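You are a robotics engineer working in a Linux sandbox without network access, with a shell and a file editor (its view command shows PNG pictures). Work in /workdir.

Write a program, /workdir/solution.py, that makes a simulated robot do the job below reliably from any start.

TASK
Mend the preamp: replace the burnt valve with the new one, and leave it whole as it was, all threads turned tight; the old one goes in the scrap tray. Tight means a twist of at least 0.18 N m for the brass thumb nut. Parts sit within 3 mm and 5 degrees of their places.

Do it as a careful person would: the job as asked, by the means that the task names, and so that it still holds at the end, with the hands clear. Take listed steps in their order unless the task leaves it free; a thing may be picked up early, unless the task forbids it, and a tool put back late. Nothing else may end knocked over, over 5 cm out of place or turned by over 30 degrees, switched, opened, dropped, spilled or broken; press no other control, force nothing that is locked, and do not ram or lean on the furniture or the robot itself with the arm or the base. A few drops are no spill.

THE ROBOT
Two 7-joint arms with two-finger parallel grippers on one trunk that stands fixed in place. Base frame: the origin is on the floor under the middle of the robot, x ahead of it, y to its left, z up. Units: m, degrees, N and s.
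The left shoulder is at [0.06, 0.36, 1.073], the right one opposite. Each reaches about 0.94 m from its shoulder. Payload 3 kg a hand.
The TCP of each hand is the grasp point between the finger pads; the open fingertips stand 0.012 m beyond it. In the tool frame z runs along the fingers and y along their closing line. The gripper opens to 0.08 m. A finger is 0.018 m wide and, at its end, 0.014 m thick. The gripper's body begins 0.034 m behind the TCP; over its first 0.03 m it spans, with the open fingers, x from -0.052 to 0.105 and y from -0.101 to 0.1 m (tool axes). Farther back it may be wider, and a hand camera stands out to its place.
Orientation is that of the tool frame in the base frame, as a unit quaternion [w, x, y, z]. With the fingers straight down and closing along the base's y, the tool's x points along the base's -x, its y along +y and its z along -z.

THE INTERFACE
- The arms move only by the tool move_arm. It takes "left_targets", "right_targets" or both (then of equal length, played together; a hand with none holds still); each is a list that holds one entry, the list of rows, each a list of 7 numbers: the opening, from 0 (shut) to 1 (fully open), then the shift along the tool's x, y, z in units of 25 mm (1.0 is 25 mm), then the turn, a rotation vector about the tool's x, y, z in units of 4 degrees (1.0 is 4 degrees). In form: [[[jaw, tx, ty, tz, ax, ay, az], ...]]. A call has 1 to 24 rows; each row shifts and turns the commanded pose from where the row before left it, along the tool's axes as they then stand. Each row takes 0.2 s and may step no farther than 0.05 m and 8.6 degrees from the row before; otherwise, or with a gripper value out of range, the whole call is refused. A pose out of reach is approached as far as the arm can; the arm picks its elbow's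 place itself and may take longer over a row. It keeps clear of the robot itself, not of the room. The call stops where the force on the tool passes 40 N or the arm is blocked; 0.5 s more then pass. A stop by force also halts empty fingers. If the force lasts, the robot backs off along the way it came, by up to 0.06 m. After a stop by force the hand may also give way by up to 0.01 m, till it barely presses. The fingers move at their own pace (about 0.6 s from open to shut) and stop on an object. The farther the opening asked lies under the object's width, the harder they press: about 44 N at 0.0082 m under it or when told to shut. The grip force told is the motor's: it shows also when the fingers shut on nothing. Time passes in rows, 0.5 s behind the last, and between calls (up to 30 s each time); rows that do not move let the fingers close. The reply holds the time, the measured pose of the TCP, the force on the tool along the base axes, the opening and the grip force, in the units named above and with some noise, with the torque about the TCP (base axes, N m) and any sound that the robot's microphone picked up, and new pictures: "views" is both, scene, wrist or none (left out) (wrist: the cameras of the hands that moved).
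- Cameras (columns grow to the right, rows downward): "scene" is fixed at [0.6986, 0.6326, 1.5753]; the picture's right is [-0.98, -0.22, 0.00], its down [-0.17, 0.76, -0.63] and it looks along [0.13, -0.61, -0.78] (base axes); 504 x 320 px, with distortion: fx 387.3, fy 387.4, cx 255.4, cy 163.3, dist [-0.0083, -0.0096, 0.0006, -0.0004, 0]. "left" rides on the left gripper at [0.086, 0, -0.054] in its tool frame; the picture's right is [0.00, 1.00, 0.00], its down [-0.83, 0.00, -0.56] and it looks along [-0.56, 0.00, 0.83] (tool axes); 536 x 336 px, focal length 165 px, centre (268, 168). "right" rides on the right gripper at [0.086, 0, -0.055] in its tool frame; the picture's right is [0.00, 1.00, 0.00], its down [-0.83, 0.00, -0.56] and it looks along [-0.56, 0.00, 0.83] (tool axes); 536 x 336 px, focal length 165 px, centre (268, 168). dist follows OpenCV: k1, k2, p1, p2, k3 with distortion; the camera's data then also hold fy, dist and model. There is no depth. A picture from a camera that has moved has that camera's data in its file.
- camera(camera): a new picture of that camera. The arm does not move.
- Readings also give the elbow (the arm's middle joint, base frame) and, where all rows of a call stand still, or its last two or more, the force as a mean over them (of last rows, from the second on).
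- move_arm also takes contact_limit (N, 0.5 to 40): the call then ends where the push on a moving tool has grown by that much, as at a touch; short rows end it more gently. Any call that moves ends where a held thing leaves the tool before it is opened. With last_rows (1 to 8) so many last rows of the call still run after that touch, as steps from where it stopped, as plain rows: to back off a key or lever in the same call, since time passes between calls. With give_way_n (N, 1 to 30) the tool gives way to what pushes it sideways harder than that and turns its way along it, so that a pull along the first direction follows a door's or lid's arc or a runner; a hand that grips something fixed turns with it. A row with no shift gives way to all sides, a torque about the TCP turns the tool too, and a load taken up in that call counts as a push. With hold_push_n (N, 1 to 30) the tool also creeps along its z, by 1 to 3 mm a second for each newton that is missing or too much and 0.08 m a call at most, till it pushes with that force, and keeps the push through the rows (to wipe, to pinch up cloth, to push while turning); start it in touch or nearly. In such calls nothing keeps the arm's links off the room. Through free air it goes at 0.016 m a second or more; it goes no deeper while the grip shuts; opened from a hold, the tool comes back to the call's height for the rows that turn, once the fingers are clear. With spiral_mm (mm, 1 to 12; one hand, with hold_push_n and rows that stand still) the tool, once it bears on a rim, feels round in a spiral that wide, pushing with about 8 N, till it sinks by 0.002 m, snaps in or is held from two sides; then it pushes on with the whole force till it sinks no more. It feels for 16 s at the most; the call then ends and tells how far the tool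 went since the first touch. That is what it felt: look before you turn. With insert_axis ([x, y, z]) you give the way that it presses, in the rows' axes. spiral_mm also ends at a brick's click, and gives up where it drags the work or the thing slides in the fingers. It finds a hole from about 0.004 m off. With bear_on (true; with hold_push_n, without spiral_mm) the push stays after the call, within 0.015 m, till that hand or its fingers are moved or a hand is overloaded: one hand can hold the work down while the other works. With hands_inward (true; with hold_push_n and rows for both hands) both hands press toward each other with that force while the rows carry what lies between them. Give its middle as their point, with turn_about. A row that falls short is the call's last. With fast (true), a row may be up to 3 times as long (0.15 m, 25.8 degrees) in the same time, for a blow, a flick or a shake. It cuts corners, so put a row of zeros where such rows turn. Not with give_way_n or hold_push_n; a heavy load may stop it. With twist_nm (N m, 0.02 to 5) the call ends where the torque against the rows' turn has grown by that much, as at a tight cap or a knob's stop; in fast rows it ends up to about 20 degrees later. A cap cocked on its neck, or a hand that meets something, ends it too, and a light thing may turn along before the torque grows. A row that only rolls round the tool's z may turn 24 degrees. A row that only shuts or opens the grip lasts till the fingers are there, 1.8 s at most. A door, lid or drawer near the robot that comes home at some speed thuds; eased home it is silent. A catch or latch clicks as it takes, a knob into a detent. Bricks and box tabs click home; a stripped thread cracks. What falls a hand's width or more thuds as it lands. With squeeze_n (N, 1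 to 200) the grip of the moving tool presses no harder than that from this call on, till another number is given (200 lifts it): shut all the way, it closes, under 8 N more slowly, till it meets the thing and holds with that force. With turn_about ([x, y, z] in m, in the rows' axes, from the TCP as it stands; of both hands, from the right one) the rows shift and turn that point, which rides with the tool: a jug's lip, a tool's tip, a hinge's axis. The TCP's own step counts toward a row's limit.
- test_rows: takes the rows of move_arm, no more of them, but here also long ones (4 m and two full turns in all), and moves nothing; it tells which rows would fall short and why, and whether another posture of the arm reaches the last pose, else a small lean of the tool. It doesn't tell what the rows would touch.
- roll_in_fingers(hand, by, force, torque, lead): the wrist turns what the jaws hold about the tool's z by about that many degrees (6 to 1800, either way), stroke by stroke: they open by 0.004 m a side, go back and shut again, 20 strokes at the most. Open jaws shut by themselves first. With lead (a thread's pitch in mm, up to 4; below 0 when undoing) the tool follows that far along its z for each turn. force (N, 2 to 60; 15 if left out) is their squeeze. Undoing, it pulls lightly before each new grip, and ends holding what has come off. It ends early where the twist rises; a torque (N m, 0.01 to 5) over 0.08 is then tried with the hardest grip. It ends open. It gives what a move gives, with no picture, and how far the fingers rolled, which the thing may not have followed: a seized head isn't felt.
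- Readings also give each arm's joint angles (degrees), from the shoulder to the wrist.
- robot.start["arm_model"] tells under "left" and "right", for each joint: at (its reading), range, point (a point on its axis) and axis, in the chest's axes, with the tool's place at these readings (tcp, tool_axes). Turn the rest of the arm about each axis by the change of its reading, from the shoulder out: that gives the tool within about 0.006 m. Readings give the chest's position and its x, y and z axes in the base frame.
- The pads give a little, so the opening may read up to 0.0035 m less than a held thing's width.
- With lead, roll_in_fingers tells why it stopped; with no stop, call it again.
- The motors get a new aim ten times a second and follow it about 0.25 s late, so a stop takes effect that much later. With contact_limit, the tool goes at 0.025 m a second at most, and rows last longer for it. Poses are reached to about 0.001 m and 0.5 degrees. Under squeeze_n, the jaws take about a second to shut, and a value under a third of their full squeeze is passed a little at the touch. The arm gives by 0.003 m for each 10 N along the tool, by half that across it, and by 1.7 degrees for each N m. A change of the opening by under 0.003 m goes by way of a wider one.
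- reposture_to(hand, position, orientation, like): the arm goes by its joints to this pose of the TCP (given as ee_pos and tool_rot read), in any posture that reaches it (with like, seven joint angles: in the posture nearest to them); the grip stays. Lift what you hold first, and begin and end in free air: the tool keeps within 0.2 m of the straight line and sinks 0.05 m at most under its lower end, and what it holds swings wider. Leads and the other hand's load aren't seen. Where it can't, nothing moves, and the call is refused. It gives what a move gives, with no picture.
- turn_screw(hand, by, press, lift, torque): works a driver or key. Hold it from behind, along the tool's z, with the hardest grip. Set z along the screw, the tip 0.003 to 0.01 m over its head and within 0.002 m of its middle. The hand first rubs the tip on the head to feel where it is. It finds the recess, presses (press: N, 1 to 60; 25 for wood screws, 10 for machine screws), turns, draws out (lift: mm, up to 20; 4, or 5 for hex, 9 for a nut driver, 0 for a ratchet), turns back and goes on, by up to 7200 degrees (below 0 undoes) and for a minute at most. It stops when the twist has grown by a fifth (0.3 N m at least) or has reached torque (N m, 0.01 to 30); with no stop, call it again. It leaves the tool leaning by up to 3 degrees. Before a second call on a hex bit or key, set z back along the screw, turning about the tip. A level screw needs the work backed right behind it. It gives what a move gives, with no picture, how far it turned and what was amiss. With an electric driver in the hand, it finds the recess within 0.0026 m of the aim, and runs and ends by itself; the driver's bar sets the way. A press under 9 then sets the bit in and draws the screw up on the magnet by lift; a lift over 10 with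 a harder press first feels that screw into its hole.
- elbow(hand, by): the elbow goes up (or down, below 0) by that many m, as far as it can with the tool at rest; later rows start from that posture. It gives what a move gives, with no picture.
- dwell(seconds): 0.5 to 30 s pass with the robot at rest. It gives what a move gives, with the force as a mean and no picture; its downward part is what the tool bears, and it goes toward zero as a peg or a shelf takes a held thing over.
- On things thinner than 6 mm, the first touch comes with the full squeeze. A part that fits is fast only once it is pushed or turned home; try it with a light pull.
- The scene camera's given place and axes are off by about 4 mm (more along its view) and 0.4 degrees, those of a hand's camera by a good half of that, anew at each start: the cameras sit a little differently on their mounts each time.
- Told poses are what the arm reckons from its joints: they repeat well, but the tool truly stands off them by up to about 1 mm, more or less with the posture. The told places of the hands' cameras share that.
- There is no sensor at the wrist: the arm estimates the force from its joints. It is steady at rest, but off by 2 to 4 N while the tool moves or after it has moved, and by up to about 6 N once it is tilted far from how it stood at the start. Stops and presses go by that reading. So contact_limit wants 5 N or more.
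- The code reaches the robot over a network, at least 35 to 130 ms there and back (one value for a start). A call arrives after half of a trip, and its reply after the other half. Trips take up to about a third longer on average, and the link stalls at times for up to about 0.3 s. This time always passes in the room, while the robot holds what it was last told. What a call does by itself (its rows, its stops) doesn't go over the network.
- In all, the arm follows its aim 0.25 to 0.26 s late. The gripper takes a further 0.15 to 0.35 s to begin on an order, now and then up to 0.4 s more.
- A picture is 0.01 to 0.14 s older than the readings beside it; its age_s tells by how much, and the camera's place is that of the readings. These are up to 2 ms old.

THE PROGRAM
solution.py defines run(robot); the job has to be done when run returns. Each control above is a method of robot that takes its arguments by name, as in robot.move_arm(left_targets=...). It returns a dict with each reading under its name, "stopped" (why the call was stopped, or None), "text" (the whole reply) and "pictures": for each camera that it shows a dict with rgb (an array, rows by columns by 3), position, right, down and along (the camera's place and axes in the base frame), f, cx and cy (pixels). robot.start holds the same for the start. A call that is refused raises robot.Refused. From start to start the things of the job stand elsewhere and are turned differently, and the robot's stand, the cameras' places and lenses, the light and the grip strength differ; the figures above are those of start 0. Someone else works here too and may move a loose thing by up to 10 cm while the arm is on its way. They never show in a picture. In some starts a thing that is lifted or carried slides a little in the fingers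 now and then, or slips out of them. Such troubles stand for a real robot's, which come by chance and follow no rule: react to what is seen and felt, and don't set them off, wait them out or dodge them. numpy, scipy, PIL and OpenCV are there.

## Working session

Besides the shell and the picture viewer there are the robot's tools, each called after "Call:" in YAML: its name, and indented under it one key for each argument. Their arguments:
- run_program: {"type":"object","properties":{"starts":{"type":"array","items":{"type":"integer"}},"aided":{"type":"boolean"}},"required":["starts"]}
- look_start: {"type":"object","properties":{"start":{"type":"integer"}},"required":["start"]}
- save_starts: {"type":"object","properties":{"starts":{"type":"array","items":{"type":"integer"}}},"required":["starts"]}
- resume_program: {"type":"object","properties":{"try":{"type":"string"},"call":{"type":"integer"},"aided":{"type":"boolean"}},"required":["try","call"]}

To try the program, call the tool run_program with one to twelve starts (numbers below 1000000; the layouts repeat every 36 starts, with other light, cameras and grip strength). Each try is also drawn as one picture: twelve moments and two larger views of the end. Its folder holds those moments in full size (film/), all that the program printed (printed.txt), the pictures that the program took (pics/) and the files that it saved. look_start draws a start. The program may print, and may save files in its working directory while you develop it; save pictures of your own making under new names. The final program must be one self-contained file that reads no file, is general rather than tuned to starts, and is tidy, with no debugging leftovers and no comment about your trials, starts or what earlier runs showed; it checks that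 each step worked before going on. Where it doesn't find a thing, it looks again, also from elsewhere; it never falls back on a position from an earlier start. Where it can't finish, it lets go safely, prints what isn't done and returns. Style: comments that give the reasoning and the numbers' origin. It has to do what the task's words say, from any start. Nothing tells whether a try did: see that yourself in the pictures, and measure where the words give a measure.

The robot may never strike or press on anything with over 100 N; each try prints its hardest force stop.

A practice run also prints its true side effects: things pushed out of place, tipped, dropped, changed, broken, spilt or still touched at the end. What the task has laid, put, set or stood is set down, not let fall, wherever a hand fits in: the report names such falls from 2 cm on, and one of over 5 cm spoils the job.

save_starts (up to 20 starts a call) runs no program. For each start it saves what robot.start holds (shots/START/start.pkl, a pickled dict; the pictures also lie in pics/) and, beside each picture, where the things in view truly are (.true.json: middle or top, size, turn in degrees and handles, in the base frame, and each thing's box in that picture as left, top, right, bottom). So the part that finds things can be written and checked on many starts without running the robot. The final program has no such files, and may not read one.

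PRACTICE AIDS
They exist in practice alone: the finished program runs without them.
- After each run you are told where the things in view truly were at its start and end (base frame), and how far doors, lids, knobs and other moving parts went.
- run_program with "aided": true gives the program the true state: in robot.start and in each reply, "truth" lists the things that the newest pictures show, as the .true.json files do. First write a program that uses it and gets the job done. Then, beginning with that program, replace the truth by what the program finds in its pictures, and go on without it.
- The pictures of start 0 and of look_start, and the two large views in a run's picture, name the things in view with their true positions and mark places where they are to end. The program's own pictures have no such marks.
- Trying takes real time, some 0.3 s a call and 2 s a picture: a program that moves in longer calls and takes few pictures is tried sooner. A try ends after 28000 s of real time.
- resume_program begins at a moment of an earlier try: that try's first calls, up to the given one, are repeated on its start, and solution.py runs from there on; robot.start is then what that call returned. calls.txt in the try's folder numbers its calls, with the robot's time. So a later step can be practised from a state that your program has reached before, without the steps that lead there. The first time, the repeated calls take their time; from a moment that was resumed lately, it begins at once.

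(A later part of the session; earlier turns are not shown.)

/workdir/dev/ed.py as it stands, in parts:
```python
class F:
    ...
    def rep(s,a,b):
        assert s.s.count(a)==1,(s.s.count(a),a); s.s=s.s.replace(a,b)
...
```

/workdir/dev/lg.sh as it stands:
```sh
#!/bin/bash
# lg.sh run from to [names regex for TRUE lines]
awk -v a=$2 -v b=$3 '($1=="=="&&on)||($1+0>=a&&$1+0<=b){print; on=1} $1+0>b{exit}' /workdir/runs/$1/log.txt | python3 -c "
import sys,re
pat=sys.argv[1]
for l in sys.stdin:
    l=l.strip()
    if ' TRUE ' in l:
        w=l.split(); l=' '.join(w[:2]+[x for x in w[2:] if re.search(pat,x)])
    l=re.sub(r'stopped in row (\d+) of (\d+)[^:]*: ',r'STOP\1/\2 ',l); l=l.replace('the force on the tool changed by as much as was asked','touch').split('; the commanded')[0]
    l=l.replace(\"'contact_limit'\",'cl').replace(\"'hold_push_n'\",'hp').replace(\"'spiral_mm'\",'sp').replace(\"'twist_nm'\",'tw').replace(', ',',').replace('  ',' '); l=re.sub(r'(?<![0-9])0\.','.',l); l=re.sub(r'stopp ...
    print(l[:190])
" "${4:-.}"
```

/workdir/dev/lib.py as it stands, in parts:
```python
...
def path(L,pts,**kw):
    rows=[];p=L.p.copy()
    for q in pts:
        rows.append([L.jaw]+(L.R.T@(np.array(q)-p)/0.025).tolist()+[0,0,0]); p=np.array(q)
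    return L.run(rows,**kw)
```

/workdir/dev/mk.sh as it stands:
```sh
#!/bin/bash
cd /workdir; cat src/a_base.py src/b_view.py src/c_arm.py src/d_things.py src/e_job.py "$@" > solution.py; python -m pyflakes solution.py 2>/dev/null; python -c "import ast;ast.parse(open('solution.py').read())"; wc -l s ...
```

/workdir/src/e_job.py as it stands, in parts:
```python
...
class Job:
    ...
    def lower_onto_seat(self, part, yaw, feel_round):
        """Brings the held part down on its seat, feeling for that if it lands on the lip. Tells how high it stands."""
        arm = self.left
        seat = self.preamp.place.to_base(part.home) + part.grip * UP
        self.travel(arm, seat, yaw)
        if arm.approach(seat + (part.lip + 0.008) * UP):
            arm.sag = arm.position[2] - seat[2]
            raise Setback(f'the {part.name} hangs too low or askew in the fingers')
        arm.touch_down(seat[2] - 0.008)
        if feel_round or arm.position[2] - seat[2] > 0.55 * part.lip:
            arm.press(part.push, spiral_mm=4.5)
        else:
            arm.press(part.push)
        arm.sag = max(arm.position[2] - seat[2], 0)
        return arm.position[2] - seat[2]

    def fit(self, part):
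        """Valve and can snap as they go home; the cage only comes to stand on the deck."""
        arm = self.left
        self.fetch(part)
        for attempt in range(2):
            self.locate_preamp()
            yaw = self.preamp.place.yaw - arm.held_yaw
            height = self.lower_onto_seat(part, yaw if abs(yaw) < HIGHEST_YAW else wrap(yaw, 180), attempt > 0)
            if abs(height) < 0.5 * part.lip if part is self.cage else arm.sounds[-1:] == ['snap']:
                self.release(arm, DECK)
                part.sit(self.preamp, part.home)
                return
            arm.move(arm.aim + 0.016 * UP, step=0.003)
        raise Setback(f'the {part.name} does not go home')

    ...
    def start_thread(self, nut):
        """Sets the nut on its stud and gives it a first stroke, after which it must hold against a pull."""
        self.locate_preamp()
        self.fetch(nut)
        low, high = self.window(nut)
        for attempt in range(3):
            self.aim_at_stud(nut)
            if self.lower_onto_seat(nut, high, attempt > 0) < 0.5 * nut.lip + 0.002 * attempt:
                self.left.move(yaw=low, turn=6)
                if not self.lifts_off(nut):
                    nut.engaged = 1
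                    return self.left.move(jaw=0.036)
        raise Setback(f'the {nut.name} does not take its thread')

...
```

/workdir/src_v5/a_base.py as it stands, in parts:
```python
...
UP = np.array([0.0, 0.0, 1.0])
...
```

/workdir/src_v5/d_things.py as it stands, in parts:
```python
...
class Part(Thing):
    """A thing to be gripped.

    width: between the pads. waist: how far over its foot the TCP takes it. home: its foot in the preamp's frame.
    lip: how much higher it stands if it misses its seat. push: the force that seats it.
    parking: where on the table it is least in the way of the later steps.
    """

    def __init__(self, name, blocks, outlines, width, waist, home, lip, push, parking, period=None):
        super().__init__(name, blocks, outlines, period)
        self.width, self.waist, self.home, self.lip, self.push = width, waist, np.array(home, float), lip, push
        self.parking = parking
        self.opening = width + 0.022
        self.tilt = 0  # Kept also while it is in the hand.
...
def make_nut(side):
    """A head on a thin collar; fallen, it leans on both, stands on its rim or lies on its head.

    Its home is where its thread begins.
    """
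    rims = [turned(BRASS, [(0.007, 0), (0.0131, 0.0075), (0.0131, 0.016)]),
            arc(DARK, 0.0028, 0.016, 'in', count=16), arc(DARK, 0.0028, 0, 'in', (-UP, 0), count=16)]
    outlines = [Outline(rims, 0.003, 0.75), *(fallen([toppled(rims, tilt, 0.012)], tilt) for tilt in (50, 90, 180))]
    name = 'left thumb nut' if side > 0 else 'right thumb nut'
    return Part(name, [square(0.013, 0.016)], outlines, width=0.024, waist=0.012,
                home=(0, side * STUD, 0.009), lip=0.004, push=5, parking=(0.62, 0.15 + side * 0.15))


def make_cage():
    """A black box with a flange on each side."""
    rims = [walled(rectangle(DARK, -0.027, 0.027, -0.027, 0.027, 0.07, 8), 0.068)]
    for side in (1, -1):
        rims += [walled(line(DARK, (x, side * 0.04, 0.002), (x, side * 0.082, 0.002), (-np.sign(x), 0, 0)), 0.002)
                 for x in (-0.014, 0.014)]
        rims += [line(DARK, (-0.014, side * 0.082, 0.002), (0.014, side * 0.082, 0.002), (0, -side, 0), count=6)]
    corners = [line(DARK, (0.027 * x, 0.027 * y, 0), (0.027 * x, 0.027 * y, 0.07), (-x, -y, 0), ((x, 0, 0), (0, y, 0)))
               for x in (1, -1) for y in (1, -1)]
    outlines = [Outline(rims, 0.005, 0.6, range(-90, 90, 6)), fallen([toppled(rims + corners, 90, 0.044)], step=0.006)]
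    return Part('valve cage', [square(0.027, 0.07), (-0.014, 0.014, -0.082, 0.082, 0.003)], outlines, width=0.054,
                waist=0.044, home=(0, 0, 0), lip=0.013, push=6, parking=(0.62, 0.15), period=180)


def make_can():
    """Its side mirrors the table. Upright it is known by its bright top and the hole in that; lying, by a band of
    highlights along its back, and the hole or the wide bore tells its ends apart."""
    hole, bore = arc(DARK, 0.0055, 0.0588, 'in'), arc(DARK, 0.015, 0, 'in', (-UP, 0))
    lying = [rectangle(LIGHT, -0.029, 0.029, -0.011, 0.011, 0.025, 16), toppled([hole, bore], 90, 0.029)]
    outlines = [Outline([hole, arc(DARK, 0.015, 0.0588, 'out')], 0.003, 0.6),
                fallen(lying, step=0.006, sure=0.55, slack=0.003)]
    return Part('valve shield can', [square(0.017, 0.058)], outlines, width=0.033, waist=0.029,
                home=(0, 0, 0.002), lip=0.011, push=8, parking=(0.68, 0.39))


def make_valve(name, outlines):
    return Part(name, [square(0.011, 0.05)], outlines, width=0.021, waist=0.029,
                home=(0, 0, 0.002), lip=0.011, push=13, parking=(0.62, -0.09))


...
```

```bash
cd /workdir && dev/lg.sh 046_start117 420 450 'cage|can|newv' | cut -c1-150; dev/lg.sh 046_start122 453 468 'can' | cut -c1-150
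```

```text
420 t803 l n3 [.715 .1156 .917 ] y1.4 g.0536/37 F[.3,1.7,-2.0] Tz.08  d[-.4 .1 .1]
421 t804 l n3 [.775 .1322 .918 ] y-.7 g.0536/37 F[-2.2,-.4,-1.1] Tz-.08  d[ .1 -.2 1.1]
422 TRUE valvecage[.773,.132,.888]y-91.0t0 newvalve[.773,.133,.803]y-91.0t1 shielcan[.773,.133,.807]y-90.0t0
422 SEE preamp (array([.7744,.1325,.776 ]),-1.0,0,.6) err[ . -.1] dy.0 cpu.0
423 t806 l n5 {cl: 8} [.7751 .1321 .8938] y-.7 g.0536/37 F[1.4,-1.0,1.0] Tz.11  d[ .2 -.3 .8]
424 t806 l n1 [.7751 .1321 .8938] y-.7 g.0536/37 F[1.1,-.9,1.2] Tz.13  d[ .7 -.4 .8]
425 t809 l n11 {cl: 8} [.7744 .1321 .8422] y-.7 g.0536/37 F[.0,-.4,.5] Tz.12  d[ . -.4 1.2]
426 t810 l n1 {cl: 8} [.7744 .1322 .8412] y-1.0 g.0536/36 F[-.5,-.5,1.8] Tz.17  d[ . -.3 .2]
427 t811 l n15 {cl: 5} [.7745 .132 .8408] y-1.1 g.0536/38 F[-.4,-.9,1.1] Tz.2 STOP3 touch
428 t828 l n2 {hp: 6,sp: 4.5} [.774 .1318 .841 ] y-2.6 g.0536/37 F[-.2,13.4,5.8] Tz1.47  d[-.4 -.7 .2]
429 t830 l n6 [.7732 .1307 .8481] y-3.2 g.054/37 F[3.3,9.0,-9.9] Tz.96  d[-.8 -1.1 -8.9]
430 t832 l n4 [.7724 .1246 .9371] y-5.4 g.054/37 F[-.8,-.2,-1.6] Tz-.06 pop d[-.8 -6.1 6.3]
431 t833 l n3 {cl: 8} [.7748 .1332 .9314] y-.9 g.0536/37 F[-1.2,.5,-.5] Tz.16  d[.4 .7 .6]
432 TRUE valvecage[.774,.133,.898]y-91.0t0 newvalve[.773,.133,.803]y-91.0t1 shielcan[.773,.133,.808]y-88.0t0
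432 SEE preamp (array([.7745,.1327,.776 ]),-.8,0,.61) err[.1 .2] dy.2 cpu.0
433 t834 l n4 {cl: 8} [.7746 .1328 .9144] y-.9 g.0536/37 F[-1.8,1.1,.8] Tz.07  d[.2 .3 .4]
434 t835 l n1 [.7746 .1329 .9145] y-.9 g.0536/37 F[-1.9,.6,1.2] Tz.1  d[.1 .2 .5]
435 t839 l n15 {cl: 8} [.7744 .1325 .8444] y-.8 g.0536/37 F[-1.9,1.6,2.1] Tz-.05 STOP15 touch
== SETBACK 435 the valve cage hangs too low or askew in the fingers
== ['fit the valve cage'] 435 838.9
436 t840 l n4 [.7745 .133 .934 ] y-.8 g.0536/37 F[-1.2,-.7,-1.6] Tz.02  d[ .  .3 -.6]
437 t842 l n3 [.7152 .1395 .9347] y-.8 g.0536/37 F[-.5,.2,-1.0] Tz.0  d[.2 .1 .1]
438 t844 l n11 {cl: 8} [.7152 .139 .8792] y-.3 g.0536/37 F[-.7,-1.0,.8] Tz.04  d[ .2 -.4 -.8]
439 t845 l n1 [.7117 .1398 .8801] y-.5 g.0536/37 F[.2,-.8,-1.0] Tz-.03  d[ .6 -.  .1]
440 t846 l n5 {cl: 8} [.7119 .1395 .8571] y-.3 g.0536/37 F[-.9,.4,-.3] Tz.04  d[ .8 -.3 -.3]
441 t847 l n1 [.6874 .1422 .8565] y-.5 g.0536/36 F[-.5,-1.1,-1.4] Tz.26  d[ .1 -.3 -.9]
442 t849 l n4 {cl: 8} [.688 .1424 .8404] y-.2 g.0536/37 F[-1.0,-.6,-.1] Tz.21  d[ .7 -.1 . ]
443 t849 l n1 [.6716 .1441 .8401] y-.3 g.0536/37 F[-.5,.6,-1.8] Tz.21  d[ .1 -.1 -.3]
444 t852 l n8 {cl: 8} [.6719 .1444 .8005] y-.3 g.0536/37 F[-.9,-.7,-.4] Tz.22  d[ .4 .2 -.9]
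445 t853 l n3 [.6202 .1496 .8008] y-.3 g.0536/37 F[-.5,-.3,-1.6] Tz.09  d[ .2 -.4 -.6]
446 TRUE valvecage[.62,.15,.767]y-90.0t0 newvalve[.773,.133,.803]y-91.0t1 shielcan[.773,.133,.808]y-88.0t0
447 t855 l n24 {cl: 5} [.6205 .1499 .789 ] y.1 g.0536/38 F[-1.4,.4,-1.2] Tz-.03 STOP8 touch
448 t856 l n1 [.6206 .1498 .789 ] y.2 g.0756/0 F[-2.9,-.4,.2] Tz-.02  d[ .6 -.2 -. ]
449 t857 l n3 [.6201 .1498 .8493] y.1 g.0756/0 F[-.8,1.6,-1.2] Tz.06  d[ .1 -.2 -.7]
450 t859 l n7 [.7753 .1326 .8497] y-.9 g.0548/0 F[-2.7,-.2,.6] Tz-.02  d[ .8 -.1 -.3]
453 t922 l n1 [.7732 .1106 .8063] y20.3 g.0428/0 F[.9,3.3,-.8] Tz-.02  d[ . -.1 -.1]
== ['fit the valve shield can'] 453 922.0
454 t923 l n3 [.7734 .1104 .8578] y20.3 g.0428/0 F[-.7,1.3,1.0] Tz-.09  d[ .2 -.3 -.2]
455 t926 l n13 [.67  .399 .8592] y.0 g.0548/0 F[-.6,-.3,1.8] Tz-.04  d[ .3 -.6 1.2]
456 t928 l n2 [.6698 .4004 .8196] y.1 g.0548/0 F[.4,.8,1.7] Tz.07  d[.1 .8 .6]
457 TRUE shielcan[.733,.45,.749]y-99.0t0
457 SEE valve shield can None cpu1.5
458 t931 l n4 [.6704 .3989 .911 ] y.0 g.0548/0 F[-.7,1.5,-.2] Tz-.1  d[ .7 -.7 1. ]
459 t932 l n3 [.6109 .3997 .9109] y.0 g.0548/0 F[1.1,1.1,.5] Tz-.04  d[ .9 -.3 .9]
460 TRUE shielcan[.733,.45,.749]y-99.0t0
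460 SEE valve shield can (array([.6846,.1657,.72 ]),34.0,90,.53) err[ -48.4 -284.3] dy-.0 cpu1.7
461 t937 l n10 [.6855 .1664 .9096] y.1 g.0548/0 F[-.8,3.2,.6] Tz-.06  d[ .9 .7 -.4]
462 t939 l n5 [.6853 .166 .8086] y.0 g.0548/0 F[.2,1.0,.4] Tz.0  d[.7 .3 .6]
463 TRUE shielcan[.733,.45,.749]y-99.0t0
463 SEE valve shield can None cpu.8
464 t942 l n5 [.6852 .1654 .9102] y.0 g.0548/0 F[-.9,.3,-.6] Tz-.09  d[ .6 -.3 .2]
465 t945 l n10 [.7305 .399 .911 ] y-.0 g.0548/0 F[.4,.3,1.8] Tz.05  d[ .5 -1.  1. ]
466 TRUE shielcan[.733,.45,.749]y-99.0t0
466 SEE valve shield can (array([.7326,.451 ,.72 ]),.0,0,1.0) err[-.4 1. ] dy.0 cpu2.3
467 t949 l n3 [.7334 .4502 .9109] y.0 g.0548/0 F[-.1,.5,.8] Tz.01  d[ .8 -.8 .9]
468 t950 l n4 [.7336 .451 .8198] y.0 g.0548/0 F[.3,2.7,-.3] Tz.06  d[ 1. -.  .8]
```

```bash
cd /workdir && cat > /tmp/e3.py <<'E'
import sys; sys.path.insert(0,'dev')
from ed import F
with F('d_things.py') as f:
    f.rep("""    lip: how much higher it stands if it misses its seat. push: the force that seats it.
""","""    lip: if it stands higher than this over its home, it has landed on the rim of its seat. push: what seats it, in N.
""")
    f.rep("lip=0.004, push=5","lip=0.002, push=5")
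    f.rep("lip=0.013, push=6","lip=0.009, push=6")
    f.rep("lip=0.011, push=8","lip=0.006, push=8")
    f.rep("lip=0.011, push=13","lip=0.005, push=13")
with F('e_job.py') as f:
    f.rep("(part.lip + 0.008) * UP","(part.lip + 0.01) * UP")
    f.rep("> 0.55 * part.lip:","> part.lip:")
    f.rep("abs(height) < 0.5 * part.lip if","abs(height) < part.lip if")
    f.rep("< 0.5 * nut.lip + 0.002 * attempt","< nut.lip + 0.002 * attempt")
E
python /tmp/e3.py; awk 'length>120' src/*.py; dev/mk.sh dev/w_log.py dev/w_vis.py
```

```text
1286 solution.py
```

Call:
run_program:
  starts: [117,122,123,124,125,126,127,128,129,130,131,132]
  aided: true

```text
start 117: the program ran to its end; ended at 1139 s after 504 calls; force stops 0; side effects: none; picture: runs/047_start117/film.png
truly, at the start (base frame, m): preamp middle [0.805, 0.113, 0.777], turned -91.0 degrees; valve cage middle [0.771, 0.133, 0.811], turned -91.0 degrees; new valve middle [0.807, 0.337, 0.75], turned -94.0 degrees; valve shield can middle [0.771, 0.133, 0.807], turned -91.0 degrees; brass thumb nut middle [0.772, 0.199, 0.787], turned -91.0 degrees; brass thumb nut middle [0.77, 0.067, 0.787], turned -91.0 degrees; scrap tray top [0.801, -0.117, 0.724], turned -68.0 degrees; scrap tray middle [0.801, -0.117, 0.734], turned -68.0 degrees; preamp level knob middle [0.722, 0.031, 0.747], turned to 83.0 degrees (shut 0.0, open 300.0); preamp bass knob middle [0.722, 0.076, 0.747], turned to 65.0 degrees (shut 0.0, open 300.0); preamp gain knob middle [0.723, 0.121, 0.747], turned to 47.0 degrees (shut 0.0, open 300.0)
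truly, at the end (base frame, m): preamp middle [0.806, 0.112, 0.777], turned -91.0 degrees; valve cage middle [0.772, 0.132, 0.811], turned -91.0 degrees; valve shield can middle [0.772, 0.132, 0.807], turned -91.0 degrees; brass thumb nut middle [0.773, 0.198, 0.787], turned -111.0 degrees; brass thumb nut middle [0.772, 0.066, 0.787], turned -95.0 degrees; burnt valve middle [0.802, -0.115, 0.749], turned -76.0 degrees; scrap tray top [0.801, -0.117, 0.724], turned -68.0 degrees; spare valve tray middle [0.806, 0.336, 0.729], turned -94.0 degrees; preamp gain knob middle [0.724, 0.12, 0.747], turned to 47.0 degrees (shut 0.0, open 300.0)
truly, parts that move: preamp level knob turns from 0 (shut) to 300 (open) degrees: 83 at the start, 83 to 83 on the way, 83 at the end; preamp bass knob turns from 0 (shut) to 300 (open) degrees: 65 at the start, 65 to 65 on the way, 65 at the end; preamp gain knob turns from 0 (shut) to 300 (open) degrees: 47 at the start, 47 to 47 on the way, 47 at the end
n 238 Setback: the new valve hangs too low or askew in the fingers.
n 420 Setback: the brass thumb nut slipped out of the fingers.
DROP brass thumb nut n 421 hand [0.6925 0.2532 0.7578] thumbnut[0.668,0.271,0.728]y3.0t0 thumbnut[0.771,0.066,0.787]y-95.0t0
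MOVED brass thumb nut [0.6924 0.2531 0.72  ] -> [0.6687 0.272  0.72  ] n425 wanted=True true [0.668 0.271 0.72 ]
The preamp is mended.
t 1139.2 calls 504 cpu [ 7. 14.]

start 122: the program ran to its end; ended at 838 s after 351 calls; force stops 0; side effects: none; picture: runs/047_start122/film.png
truly, at the start (base frame, m): preamp middle [0.81, 0.103, 0.777], turned -70.0 degrees; valve cage middle [0.771, 0.11, 0.811], turned -70.0 degrees; new valve middle [0.799, 0.343, 0.75], turned -73.0 degrees; valve shield can middle [0.771, 0.11, 0.807], turned -70.0 degrees; brass thumb nut middle [0.749, 0.172, 0.787], turned -70.0 degrees; brass thumb nut middle [0.794, 0.048, 0.787], turned -70.0 degrees; scrap tray top [0.8, -0.132, 0.724], turned -82.0 degrees; preamp gain knob middle [0.73, 0.082, 0.747], turned to 47.0 degrees (shut 0.0, open 300.0); scrap tray middle [0.8, -0.132, 0.734], turned -82.0 degrees; preamp bass knob middle [0.746, 0.04, 0.747], turned to 65.0 degrees (shut 0.0, open 300.0); preamp level knob middle [0.761, -0.003, 0.747], turned to 83.0 degrees (shut 0.0, open 300.0)
truly, at the end (base frame, m): preamp middle [0.81, 0.103, 0.777], turned -70.0 degrees; valve cage middle [0.772, 0.11, 0.811], turned -70.0 degrees; valve shield can middle [0.771, 0.11, 0.807], turned -70.0 degrees; brass thumb nut middle [0.622, 0.301, 0.728], turned 22.0 degrees; brass thumb nut middle [0.723, 0.026, 0.73], turned -101.0 degrees; burnt valve middle [0.8, -0.131, 0.749], turned -90.0 degrees; scrap tray top [0.8, -0.132, 0.724], turned -82.0 degrees; spare valve tray middle [0.799, 0.343, 0.729], turned -73.0 degrees; preamp gain knob middle [0.73, 0.081, 0.747], turned to 47.0 degrees (shut 0.0, open 300.0)
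truly, parts that move: preamp gain knob turns from 0 (shut) to 300 (open) degrees: 47 at the start, 47 to 47 on the way, 47 at the end; preamp bass knob turns from 0 (shut) to 300 (open) degrees: 65 at the start, 65 to 65 on the way, 65 at the end; preamp level knob turns from 0 (shut) to 300 (open) degrees: 83 at the start, 83 to 83 on the way, 83 at the end
n 121 Setback: the brass thumb nut slipped out of the fingers.
DROP brass thumb nut n 122 hand [0.7053 0.0239 0.8186] thumbnut[0.622,0.301,0.728]y22.0t0 thumbnut[0.723,0.026,0.73]y-101.0t50
n 318 Setback: there is no room for the hand.
n 324 Setback: there is no room for the hand.
n 330 Setback: there is no room for the hand.
n 336 Setback: there is no room for the hand.
n 342 Setback: there is no room for the hand.
n 348 Setback: there is no room for the hand.
Not done: screw on the brass thumb nut; screw on the brass thumb nut.
t 837.7 calls 351 cpu [12. 66.]

start 123: the program ran to its end; ended at 1557 s after 680 calls; force stops 0; side effects: none; picture: runs/047_start123/film.png
truly, at the start (base frame, m): preamp middle [0.807, 0.081, 0.777], turned -98.0 degrees; valve cage middle [0.777, 0.105, 0.811], turned -98.0 degrees; new valve middle [0.806, 0.347, 0.75], turned -95.0 degrees; valve shield can middle [0.777, 0.105, 0.807], turned -98.0 degrees; brass thumb nut middle [0.786, 0.171, 0.787], turned -98.0 degrees; brass thumb nut middle [0.767, 0.04, 0.787], turned -98.0 degrees; scrap tray top [0.8, -0.148, 0.724], turned -71.0 degrees; scrap tray middle [0.8, -0.148, 0.734], turned -71.0 degrees; preamp level knob middle [0.714, 0.011, 0.747], turned to 83.0 degrees (shut 0.0, open 300.0); spare valve tray middle [0.806, 0.347, 0.729], turned -95.0 degrees; preamp bass knob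 middle [0.721, 0.055, 0.747], turned to 65.0 degrees (shut 0.0, open 300.0); preamp gain knob middle [0.727, 0.1, 0.747], turned to 47.0 degrees (shut 0.0, open 300.0)
truly, at the end (base frame, m): preamp middle [0.802, 0.085, 0.777], turned -101.0 degrees; valve cage middle [0.772, 0.111, 0.811], turned -101.0 degrees; valve shield can middle [0.772, 0.111, 0.807], turned -102.0 degrees; brass thumb nut middle [0.785, 0.176, 0.787], turned -93.0 degrees; brass thumb nut middle [0.76, 0.046, 0.787], turned -90.0 degrees; burnt valve middle [0.799, -0.149, 0.749], turned -76.0 degrees; scrap tray top [0.8, -0.148, 0.724], turned -71.0 degrees; spare valve tray middle [0.806, 0.347, 0.729], turned -95.0 degrees; preamp gain knob middle [0.723, 0.108, 0.747], turned to 47.0 degrees (shut 0.0, open 300.0)
truly, parts that move: preamp level knob turns from 0 (shut) to 300 (open) degrees: 83 at the start, 83 to 83 on the way, 83 at the end; preamp bass knob turns from 0 (shut) to 300 (open) degrees: 65 at the start, 65 to 65 on the way, 65 at the end; preamp gain knob turns from 0 (shut) to 300 (open) degrees: 47 at the start, 47 to 47 on the way, 47 at the end
n 353 Setback: the brass thumb nut does not take its thread.
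n 354 Setback: the brass thumb nut slipped out of the fingers.
DROP brass thumb nut n 355 hand [0.7616 0.0462 0.8495] thumbnut[0.619,0.3,0.728]y23.0t0 thumbnut[0.759,0.047,0.793]y-57.0t0
MOVED brass thumb nut [0.7684 0.0457 0.776 ] -> [0.6185 0.0873 0.72  ] n393 wanted=True true [0.618 0.085 0.72 ]
MOVED brass thumb nut [0.7684 0.0457 0.776 ] -> [0.6183 0.0835 0.72  ] n399 wanted=True true [0.618 0.085 0.72 ]
MOVED brass thumb nut [0.7684 0.0457 0.776 ] -> [0.6196 0.0868 0.72  ] n405 wanted=True true [0.618 0.085 0.72 ]
MOVED brass thumb nut [0.6242 0.0873 0.72  ] -> [0.7691 0.0472 0.776 ] n494 wanted=True true [0.759 0.047 0.72 ]
n 497 Setback: there is no room for the hand.
The preamp is mended.
t 1556.9 calls 680 cpu [ 16. 163.]

start 124: the program ran to its end; ended at 3538 s after 1208 calls; force stops 0; side effects: none; picture: runs/047_start124/film.png
truly, at the start (base frame, m): preamp middle [0.792, 0.106, 0.777], turned -94.0 degrees; valve cage middle [0.759, 0.128, 0.811], turned -94.0 degrees; new valve middle [0.797, 0.352, 0.75], turned -83.0 degrees; valve shield can middle [0.759, 0.128, 0.807], turned -94.0 degrees; brass thumb nut middle [0.764, 0.194, 0.787], turned -94.0 degrees; brass thumb nut middle [0.755, 0.062, 0.787], turned -94.0 degrees; scrap tray top [0.816, -0.121, 0.724], turned -79.0 degrees; preamp gain knob middle [0.71, 0.119, 0.747], turned to 47.0 degrees (shut 0.0, open 300.0); spare valve tray middle [0.797, 0.352, 0.729], turned -83.0 degrees; scrap tray middle [0.816, -0.121, 0.734], turned -79.0 degrees; preamp bass knob middle [0.707, 0.074, 0.747], turned to 65.0 degrees (shut 0.0, open 300.0); preamp level knob middle [0.704, 0.029, 0.747], turned to 83.0 degrees (shut 0.0, open 300.0)
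truly, at the end (base frame, m): preamp middle [0.781, 0.107, 0.777], turned -92.0 degrees; valve cage middle [0.748, 0.127, 0.811], turned -92.0 degrees; valve shield can middle [0.748, 0.128, 0.807], turned -92.0 degrees; brass thumb nut middle [0.75, 0.194, 0.793], turned -52.0 degrees; brass thumb nut middle [0.746, 0.062, 0.787], turned -144.0 degrees; burnt valve middle [0.818, -0.124, 0.749], turned -60.0 degrees; scrap tray top [0.816, -0.121, 0.724], turned -79.0 degrees; spare valve tray middle [0.797, 0.352, 0.729], turned -83.0 degrees; preamp gain knob middle [0.699, 0.117, 0.747], turned to 47.0 degrees (shut 0.0, open 300.0); preamp bass knob middle [0.698, 0.072, 0.747], turned to 65.6 degrees (shut 0.0, open 300.0)
truly, parts that move: preamp gain knob turns from 0 (shut) to 300 (open) degrees: 47 at the start, 47 to 47 on the way, 47 at the end; preamp bass knob turns from 0 (shut) to 300 (open) degrees: 65 at the start, 65 to 65.6 on the way, 65.6 at the end; preamp level knob turns from 0 (shut) to 300 (open) degrees: 83 at the start, 83 to 83 on the way, 83 at the end
 true [0.75  0.194 0.72 ]
MOVED brass thumb nut [0.6078 0.6432 0.72  ] -> [0.7482 0.1836 0.776 ] n890 wanted=True true [0.75  0.194 0.72 ]
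MOVED brass thumb nut [0.6078 0.6432 0.72  ] -> [0.7567 0.1911 0.776 ] n898 wanted=True true [0.75  0.194 0.72 ]
n 912 Setback: the brass thumb nut was not found.
DROP brass thumb nut n 913 hand [ 0.6099 -0.1011  0.908 ] thumbnut[0.75,0.194,0.793]y-52.0t0
MOVED brass thumb nut [ 0.6098 -0.1014  0.72  ] -> [0.7583 0.1903 0.776 ] n932 wanted=True true [0.746 0.062 0.72 ]
MOVED brass thumb nut [ 0.6098 -0.1014  0.72  ] -> [0.7456 0.1841 0.776 ] n967 wanted=True true [0.75  0.194 0.72 ]
n 987 Setback: the brass thumb nut was not found.
DROP brass thumb nut n 988 hand [0.7307 0.6506 0.9108] 
MOVED brass thumb nut [0.7305 0.6507 0.72  ] -> [0.7584 0.1901 0.776 ] n1009 wanted=True true [0.75  0.194 0.72 ]
MOVED brass thumb nut [0.7305 0.6507 0.72  ] -> [0.758  0.2006 0.776 ] n1019 wanted=True true [0.75  0.194 0.72 ]
MOVED brass thumb nut [0.7305 0.6507 0.72  ] -> [0.7455 0.1837 0.776 ] n1051 wanted=True true [0.75  0.194 0.72 ]
MOVED brass thumb nut [0.7305 0.6507 0.72  ] -> [0.7569 0.1913 0.776 ] n1063 wanted=True true [0.75  0.194 0.72 ]
n 1076 Setback: the brass thumb nut was not found.
DROP brass thumb nut n 1077 hand [ 0.6086 -0.1007  0.9077] thumbnut[0.75,0.194,0.793]y-52.0t0
MOVED scrap tray [ 0.8165 -0.123   0.72  ] -> [ 0.8388 -0.1329  0.72  ] n1092 wanted=False true [ 0.816 -0.121  0.72 ]
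MOVED brass thumb nut [ 0.6081 -0.1011  0.72  ] -> [0.7591 0.1983 0.776 ] n1092 wanted=True true [0.746 0.062 0.72 ]
MOVED brass thumb nut [ 0.6081 -0.1011  0.72  ] -> [0.7584 0.1903 0.776 ] n1103 wanted=True true [0.746 0.062 0.72 ]
MOVED scrap tray [ 0.8388 -0.1329  0.72  ] -> [ 0.8184 -0.1224  0.72  ] n1129 wanted=False true [ 0.816 -0.121  0.72 ]
MOVED brass thumb nut [ 0.6081 -0.1011  0.72  ] -> [0.7567 0.1913 0.776 ] n1135 wanted=True true [0.746 0.062 0.72 ]
MOVED brass thumb nut [ 0.6081 -0.1011  0.72  ] -> [0.7455 0.1836 0.776 ] n1148 wanted=True true [0.75  0.194 0.72 ]
n 1168 Setback: the brass thumb nut was not found.
DROP brass thumb nut n 1169 hand [0.729  0.6504 0.9113] 
MOVED brass thumb nut [0.7291 0.6501 0.72  ] -> [0.7593 0.1888 0.776 ] n1190 wanted=True true [0.75  0.194 0.72 ]
MOVED brass thumb nut [0.7291 0.6501 0.72  ] -> [0.7574 0.2002 0.776 ] n1200 wanted=True true [0.75  0.194 0.72 ]
Not done: take the fallen brass thumb nut off the deck; screw on the brass thumb nut.
t 3537.8 calls 1208 cpu [  49. 1533.]

start 125: the program ran to its end; ended at 1154 s after 477 calls; force stops 0; side effects: none; picture: runs/047_start125/film.png
truly, at the start (base frame, m): preamp middle [0.797, 0.092, 0.777], turned -101.0 degrees; valve cage middle [0.768, 0.118, 0.811], turned -101.0 degrees; new valve middle [0.822, 0.336, 0.75], turned -81.0 degrees; valve shield can middle [0.768, 0.118, 0.807], turned -101.0 degrees; brass thumb nut middle [0.78, 0.182, 0.787], turned -101.0 degrees; brass thumb nut middle [0.755, 0.053, 0.787], turned -101.0 degrees; scrap tray top [0.806, -0.149, 0.724], turned -69.0 degrees; preamp level knob middle [0.701, 0.026, 0.747], turned to 83.0 degrees (shut 0.0, open 300.0); scrap tray middle [0.806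, -0.149, 0.734], turned -69.0 degrees; preamp bass knob middle [0.709, 0.07, 0.747], turned to 65.0 degrees (shut 0.0, open 300.0)
truly, at the end (base frame, m): preamp middle [0.799, 0.091, 0.777], turned -101.0 degrees; valve cage middle [0.77, 0.117, 0.811], turned -101.0 degrees; valve shield can middle [0.77, 0.117, 0.807], turned -105.0 degrees; brass thumb nut middle [0.782, 0.182, 0.787], turned -98.0 degrees; brass thumb nut middle [0.757, 0.052, 0.787], turned -118.0 degrees; burnt valve middle [0.805, -0.145, 0.749], turned -75.0 degrees; scrap tray top [0.806, -0.149, 0.724], turned -69.0 degrees; spare valve tray middle [0.822, 0.336, 0.729], turned -81.0 degrees; preamp gain knob middle [0.72, 0.114, 0.747], turned to 47.0 degrees (shut 0.0, open 300.0)
truly, parts that move: preamp level knob turns from 0 (shut) to 300 (open) degrees: 83 at the start, 83 to 83 on the way, 83 at the end; preamp bass knob turns from 0 (shut) to 300 (open) degrees: 65 at the start, 65 to 65 on the way, 65 at the end; preamp gain knob turns from 0 (shut) to 300 (open) degrees: 47 at the start, 47 to 47 on the way, 47 at the end
n 261 Setback: the valve shield can hangs too low or askew in the fingers.
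The preamp is mended.
t 1153.5 calls 477 cpu [7. 8.]

start 126: the program ran to its end; ended at 1064 s after 447 calls; force stops 0; side effects: none; picture: runs/047_start126/film.png
truly, at the start (base frame, m): preamp middle [0.789, 0.104, 0.777], turned -94.0 degrees; valve cage middle [0.756, 0.126, 0.811], turned -94.0 degrees; new valve middle [0.815, 0.328, 0.75], turned -72.0 degrees; valve shield can middle [0.756, 0.126, 0.807], turned -94.0 degrees; brass thumb nut middle [0.761, 0.192, 0.787], turned -94.0 degrees; brass thumb nut middle [0.751, 0.061, 0.787], turned -94.0 degrees; scrap tray top [0.827, -0.161, 0.724], turned -81.0 degrees; preamp level knob middle [0.701, 0.028, 0.747], turned to 83.0 degrees (shut 0.0, open 300.0); preamp bass knob middle [0.704, 0.073, 0.747], turned to 65.0 degrees (shut 0.0, open 300.0); scrap tray middle [0.827, -0.161, 0.734], turned -81.0 degrees; preamp gain knob middle [0.707, 0.117, 0.747], turned to 47.0 degrees (shut 0.0, open 300.0)
truly, at the end (base frame, m): preamp middle [0.79, 0.104, 0.777], turned -93.0 degrees; valve cage middle [0.758, 0.127, 0.811], turned -93.0 degrees; valve shield can middle [0.758, 0.126, 0.807], turned -94.0 degrees; brass thumb nut middle [0.762, 0.192, 0.787], turned -88.0 degrees; brass thumb nut middle [0.754, 0.06, 0.787], turned -105.0 degrees; burnt valve middle [0.829, -0.161, 0.749], turned -90.0 degrees; scrap tray top [0.827, -0.161, 0.724], turned -81.0 degrees; spare valve tray middle [0.815, 0.328, 0.729], turned -72.0 degrees; preamp gain knob middle [0.709, 0.116, 0.747], turned to 47.0 degrees (shut 0.0, open 300.0); preamp bass knob middle [0.706, 0.071, 0.747], turned to 65.0 degrees (shut 0.0, open 300.0)
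truly, parts that move: preamp level knob turns from 0 (shut) to 300 (open) degrees: 83 at the start, 83 to 83 on the way, 83 at the end; preamp bass knob turns from 0 (shut) to 300 (open) degrees: 65 at the start, 65 to 65 on the way, 65 at the end; preamp gain knob turns from 0 (shut) to 300 (open) degrees: 47 at the start, 47 to 47 on the way, 47 at the end
The preamp is mended.
t 1064.3 calls 447 cpu [6. 8.]

start 127: the program ran to its end; ended at 1516 s after 722 calls; force stops 0; side effects: none; picture: runs/047_start127/film.png
truly, at the start (base frame, m): preamp middle [0.809, 0.096, 0.777], turned -83.0 degrees; valve cage middle [0.773, 0.112, 0.811], turned -83.0 degrees; new valve middle [0.825, 0.319, 0.75], turned -71.0 degrees; valve shield can middle [0.773, 0.112, 0.807], turned -83.0 degrees; brass thumb nut middle [0.765, 0.178, 0.787], turned -83.0 degrees; brass thumb nut middle [0.781, 0.047, 0.787], turned -83.0 degrees; scrap tray top [0.825, -0.185, 0.724], turned -111.0 degrees; preamp level knob middle [0.737, 0.005, 0.747], turned to 83.0 degrees (shut 0.0, open 300.0); scrap tray middle [0.825, -0.185, 0.734], turned -111.0 degrees; preamp bass knob middle [0.732, 0.05, 0.747], turned to 65.0 degrees (shut 0.0, open 300.0); preamp gain knob middle [0.726, 0.094, 0.747], turned to 47.0 degrees (shut 0.0, open 300.0)
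truly, at the end (base frame, m): preamp middle [0.802, 0.099, 0.777], turned -86.0 degrees; valve cage middle [0.767, 0.116, 0.811], turned -87.0 degrees; valve shield can middle [0.767, 0.116, 0.807], turned -86.0 degrees; brass thumb nut middle [0.763, 0.182, 0.787], turned -83.0 degrees; brass thumb nut middle [0.772, 0.05, 0.787], turned 166.0 degrees; burnt valve middle [0.825, -0.187, 0.749], turned -90.0 degrees; scrap tray top [0.825, -0.185, 0.724], turned -111.0 degrees; spare valve tray middle [0.825, 0.319, 0.729], turned -71.0 degrees; preamp gain knob middle [0.72, 0.101, 0.747], turned to 47.0 degrees (shut 0.0, open 300.0)
truly, parts that move: preamp level knob turns from 0 (shut) to 300 (open) degrees: 83 at the start, 83 to 83 on the way, 83 at the end; preamp bass knob turns from 0 (shut) to 300 (open) degrees: 65 at the start, 65 to 65 on the way, 65 at the end; preamp gain knob turns from 0 (shut) to 300 (open) degrees: 47 at the start, 47 to 47 on the way, 47 at the end
n 299 Setback: the brass thumb nut slipped out of the fingers.
DROP brass thumb nut n 300 hand [0.6661 0.0128 0.7572] thumbnut[0.622,0.301,0.728]y24.0t0 thumbnut[0.633,0.002,0.728]y-150.0t0
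MOVED brass thumb nut [0.6658 0.0127 0.72  ] -> [0.6324 0.0027 0.72  ] n304 wanted=True true [0.633 0.002 0.72 ]
n 354 Setback: the brass thumb nut slipped out of the fingers.
DROP brass thumb nut n 355 hand [0.7759 0.0491 0.8452] thumbnut[0.622,0.301,0.728]y24.0t0 thumbnut[0.816,0.064,0.784]y147.0t180
MOVED brass thumb nut [0.7747 0.0489 0.785 ] -> [0.8108 0.0633 0.776 ] n359 wanted=True true [0.816 0.064 0.72 ]
The preamp is mended.
t 1516.0 calls 722 cpu [12. 93.]

start 128: the program ran to its end; ended at 1076 s after 446 calls; force stops 0; side effects: none; picture: runs/047_start128/film.png
truly, at the start (base frame, m): preamp middle [0.81, 0.09, 0.777], turned -77.0 degrees; valve cage middle [0.772, 0.102, 0.811], turned -77.0 degrees; new valve middle [0.82, 0.355, 0.75], turned -92.0 degrees; valve shield can middle [0.772, 0.102, 0.807], turned -77.0 degrees; brass thumb nut middle [0.758, 0.166, 0.787], turned -77.0 degrees; brass thumb nut middle [0.787, 0.038, 0.787], turned -77.0 degrees; scrap tray top [0.795, -0.18, 0.724], turned -80.0 degrees; scrap tray middle [0.795, -0.18, 0.734], turned -80.0 degrees; preamp level knob middle [0.748, -0.009, 0.747], turned to 83.0 degrees (shut 0.0, open 300.0)
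truly, at the end (base frame, m): preamp middle [0.812, 0.089, 0.777], turned -77.0 degrees; valve cage middle [0.775, 0.102, 0.811], turned -77.0 degrees; valve shield can middle [0.775, 0.101, 0.807], turned -77.0 degrees; brass thumb nut middle [0.76, 0.166, 0.787], turned -74.0 degrees; brass thumb nut middle [0.789, 0.037, 0.787], turned 5.0 degrees; burnt valve middle [0.795, -0.179, 0.749], turned -91.0 degrees; scrap tray top [0.795, -0.18, 0.724], turned -80.0 degrees; spare valve tray middle [0.82, 0.355, 0.729], turned -92.0 degrees
truly, parts that move: preamp level knob turns from 0 (shut) to 300 (open) degrees: 83 at the start, 83 to 83 on the way, 83 at the end; preamp bass knob turns from 0 (shut) to 300 (open) degrees: 65 at the start, 65 to 65 on the way, 65 at the end; preamp gain knob turns from 0 (shut) to 300 (open) degrees: 47 at the start, 47 to 47 on the way, 47 at the end
The preamp is mended.
t 1076.1 calls 446 cpu [5. 9.]

start 129: the program ran to its end; ended at 1020 s after 427 calls; force stops 0; side effects: none; picture: runs/047_start129/film.png
truly, at the start (base frame, m): preamp middle [0.796, 0.105, 0.777], turned -98.0 degrees; valve cage middle [0.765, 0.13, 0.811], turned -98.0 degrees; new valve middle [0.795, 0.334, 0.75], turned -109.0 degrees; valve shield can middle [0.765, 0.13, 0.807], turned -98.0 degrees; brass thumb nut middle [0.774, 0.195, 0.787], turned -98.0 degrees; brass thumb nut middle [0.756, 0.065, 0.787], turned -98.0 degrees; scrap tray top [0.825, -0.169, 0.724], turned -74.0 degrees; preamp level knob middle [0.703, 0.035, 0.747], turned to 83.0 degrees (shut 0.0, open 300.0); preamp bass knob middle [0.709, 0.08, 0.747], turned to 65.0 degrees (shut 0.0, open 300.0); preamp gain knob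 middle [0.716, 0.124, 0.747], turned to 47.0 degrees (shut 0.0, open 300.0)
truly, at the end (base frame, m): preamp middle [0.794, 0.105, 0.777], turned -98.0 degrees; valve cage middle [0.764, 0.13, 0.811], turned -98.0 degrees; valve shield can middle [0.763, 0.13, 0.807], turned -98.0 degrees; brass thumb nut middle [0.772, 0.196, 0.787], turned -95.0 degrees; brass thumb nut middle [0.753, 0.065, 0.787], turned -77.0 degrees; burnt valve middle [0.824, -0.167, 0.749], turned -90.0 degrees; scrap tray top [0.825, -0.169, 0.724], turned -74.0 degrees; spare valve tray middle [0.795, 0.334, 0.729], turned -109.0 degrees; preamp gain knob middle [0.713, 0.125, 0.747], turned to 47.0 degrees (shut 0.0, open 300.0); preamp bass knob middle [0.707, 0.08, 0.747], turned to 65.0 degrees (shut 0.0, open 300.0)
truly, parts that move: preamp level knob turns from 0 (shut) to 300 (open) degrees: 83 at the start, 83 to 83 on the way, 83 at the end; preamp bass knob turns from 0 (shut) to 300 (open) degrees: 65 at the start, 65 to 65 on the way, 65 at the end; preamp gain knob turns from 0 (shut) to 300 (open) degrees: 47 at the start, 47 to 47 on the way, 47 at the end
n 101 Setback: the brass thumb nut slipped out of the fingers.
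DROP brass thumb nut n 102 hand [0.6198 0.0002 0.7666] thumbnut[0.621,0.301,0.728]y23.0t0 thumbnut[0.642,0.009,0.728]y-141.0t0
MOVED brass thumb nut [ 0.6202 -0.0003  0.72  ] -> [0.6427 0.0096 0.72  ] n106 wanted=True true [0.642 0.009 0.72 ]
The preamp is mended.
t 1019.8 calls 427 cpu [ 5. 10.]

start 130: the program ran to its end; ended at 1085 s after 447 calls; force stops 0; side effects: none; picture: runs/047_start130/film.png
truly, at the start (base frame, m): preamp middle [0.815, 0.098, 0.777], turned -111.0 degrees; valve cage middle [0.79, 0.129, 0.811], turned -111.0 degrees; new valve middle [0.798, 0.331, 0.75], turned -90.0 degrees; valve shield can middle [0.79, 0.129, 0.807], turned -111.0 degrees; brass thumb nut middle [0.814, 0.191, 0.787], turned -111.0 degrees; brass thumb nut middle [0.767, 0.068, 0.787], turned -111.0 degrees; scrap tray top [0.818, -0.168, 0.724], turned -81.0 degrees; preamp level knob middle [0.709, 0.05, 0.747], turned to 83.0 degrees (shut 0.0, open 300.0); preamp bass knob middle [0.725, 0.093, 0.747], turned to 65.0 degrees (shut 0.0, open 300.0); spare valve tray middle [0.798, 0.331, 0.729], turned -90.0 degrees; scrap tray middle [0.818, -0.168, 0.734], turned -81.0 degrees; preamp gain knob middle [0.741, 0.135, 0.747], turned to 47.0 degrees (shut 0.0, open 300.0)
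truly, at the end (base frame, m): preamp middle [0.815, 0.099, 0.777], turned -111.0 degrees; valve cage middle [0.791, 0.129, 0.811], turned -111.0 degrees; valve shield can middle [0.791, 0.13, 0.807], turned -111.0 degrees; brass thumb nut middle [0.814, 0.191, 0.787], turned -107.0 degrees; brass thumb nut middle [0.767, 0.068, 0.787], turned -106.0 degrees; burnt valve middle [0.82, -0.165, 0.749], turned -90.0 degrees; scrap tray top [0.818, -0.168, 0.724], turned -81.0 degrees; spare valve tray middle [0.798, 0.331, 0.729], turned -90.0 degrees; preamp gain knob middle [0.741, 0.135, 0.747], turned to 47.0 degrees (shut 0.0, open 300.0); preamp bass knob middle [0.725, 0.093, 0.747], turned to 65.0 degrees (shut 0.0, open 300.0)
truly, parts that move: preamp level knob turns from 0 (shut) to 300 (open) degrees: 83 at the start, 83 to 83 on the way, 83 at the end; preamp bass knob turns from 0 (shut) to 300 (open) degrees: 65 at the start, 65 to 65 on the way, 65 at the end; preamp gain knob turns from 0 (shut) to 300 (open) degrees: 47 at the start, 47 to 47 on the way, 47 at the end
n 370 Setback: the fingers missed the brass thumb nut.
MOVED brass thumb nut [0.6204 0.2993 0.72  ] -> [0.6187 0.3534 0.72  ] n376 wanted=True true [0.618 0.353 0.72 ]
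The preamp is mended.
t 1084.5 calls 447 cpu [6. 8.]

start 131: the program ran to its end; ended at 1080 s after 441 calls; force stops 0; side effects: none; picture: runs/047_start131/film.png
truly, at the start (base frame, m): preamp middle [0.811, 0.096, 0.777], turned -92.0 degrees; valve cage middle [0.778, 0.117, 0.811], turned -92.0 degrees; new valve middle [0.8, 0.365, 0.75], turned -59.0 degrees; valve shield can middle [0.778, 0.117, 0.807], turned -92.0 degrees; brass thumb nut middle [0.781, 0.183, 0.787], turned -92.0 degrees; brass thumb nut middle [0.775, 0.051, 0.787], turned -92.0 degrees; scrap tray top [0.805, -0.15, 0.724], turned -84.0 degrees; preamp level knob middle [0.726, 0.017, 0.747], turned to 83.0 degrees (shut 0.0, open 300.0); scrap tray middle [0.805, -0.15, 0.734], turned -84.0 degrees; preamp bass knob middle [0.727, 0.062, 0.747], turned to 65.0 degrees (shut 0.0, open 300.0); preamp gain knob middle [0.729, 0.107, 0.747], turned to 47.0 degrees (shut 0.0, open 300.0); spare valve tray middle [0.8, 0.365, 0.729], turned -59.0 degrees
truly, at the end (base frame, m): preamp middle [0.812, 0.095, 0.777], turned -92.0 degrees; valve cage middle [0.78, 0.116, 0.811], turned -92.0 degrees; valve shield can middle [0.779, 0.117, 0.807], turned -93.0 degrees; brass thumb nut middle [0.782, 0.183, 0.787], turned -107.0 degrees; brass thumb nut middle [0.776, 0.051, 0.787], turned -89.0 degrees; burnt valve middle [0.807, -0.152, 0.749], turned -90.0 degrees; scrap tray top [0.805, -0.15, 0.724], turned -84.0 degrees; spare valve tray middle [0.8, 0.365, 0.729], turned -59.0 degrees; preamp gain knob middle [0.73, 0.106, 0.747], turned to 47.0 degrees (shut 0.0, open 300.0)
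truly, parts that move: preamp level knob turns from 0 (shut) to 300 (open) degrees: 83 at the start, 83 to 83 on the way, 83 at the end; preamp bass knob turns from 0 (shut) to 300 (open) degrees: 65 at the start, 65 to 65 on the way, 65 at the end; preamp gain knob turns from 0 (shut) to 300 (open) degrees: 47 at the start, 47 to 47 on the way, 47 at the end
The preamp is mended.
t 1080.3 calls 441 cpu [5. 7.]

start 132: the program ran to its end; ended at 1068 s after 433 calls; force stops 0; side effects: none; picture: runs/047_start132/film.png
truly, at the start (base frame, m): preamp middle [0.796, 0.108, 0.777], turned -101.0 degrees; valve cage middle [0.766, 0.134, 0.811], turned -101.0 degrees; new valve middle [0.812, 0.348, 0.75], turned -84.0 degrees; valve shield can middle [0.766, 0.134, 0.807], turned -101.0 degrees; brass thumb nut middle [0.778, 0.198, 0.787], turned -101.0 degrees; brass thumb nut middle [0.754, 0.069, 0.787], turned -101.0 degrees; scrap tray top [0.821, -0.177, 0.724], turned -93.0 degrees; scrap tray middle [0.821, -0.177, 0.734], turned -93.0 degrees; preamp level knob middle [0.7, 0.042, 0.747], turned to 83.0 degrees (shut 0.0, open 300.0); preamp bass knob middle [0.708, 0.086, 0.747], turned to 65.0 degrees (shut 0.0, open 300.0); preamp gain knob middle [0.717, 0.13, 0.747], turned to 47.0 degrees (shut 0.0, open 300.0)
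truly, at the end (base frame, m): preamp middle [0.798, 0.107, 0.777], turned -100.0 degrees; valve cage middle [0.769, 0.132, 0.811], turned -100.0 degrees; valve shield can middle [0.768, 0.133, 0.807], turned -101.0 degrees; brass thumb nut middle [0.78, 0.198, 0.787], turned -95.0 degrees; brass thumb nut middle [0.756, 0.068, 0.787], turned -104.0 degrees; burnt valve middle [0.819, -0.174, 0.749], turned -90.0 degrees; scrap tray top [0.821, -0.177, 0.724], turned -93.0 degrees; spare valve tray middle [0.812, 0.348, 0.729], turned -84.0 degrees; preamp gain knob middle [0.719, 0.129, 0.747], turned to 47.0 degrees (shut 0.0, open 300.0); preamp bass knob middle [0.71, 0.085, 0.747], turned to 65.0 degrees (shut 0.0, open 300.0)
truly, parts that move: preamp level knob turns from 0 (shut) to 300 (open) degrees: 83 at the start, 83 to 83 on the way, 83 at the end; preamp bass knob turns from 0 (shut) to 300 (open) degrees: 65 at the start, 65 to 65 on the way, 65 at the end; preamp gain knob turns from 0 (shut) to 300 (open) degrees: 47 at the start, 47 to 47 on the way, 47 at the end
The preamp is mended.
t 1067.5 calls 433 cpu [5. 7.]
```

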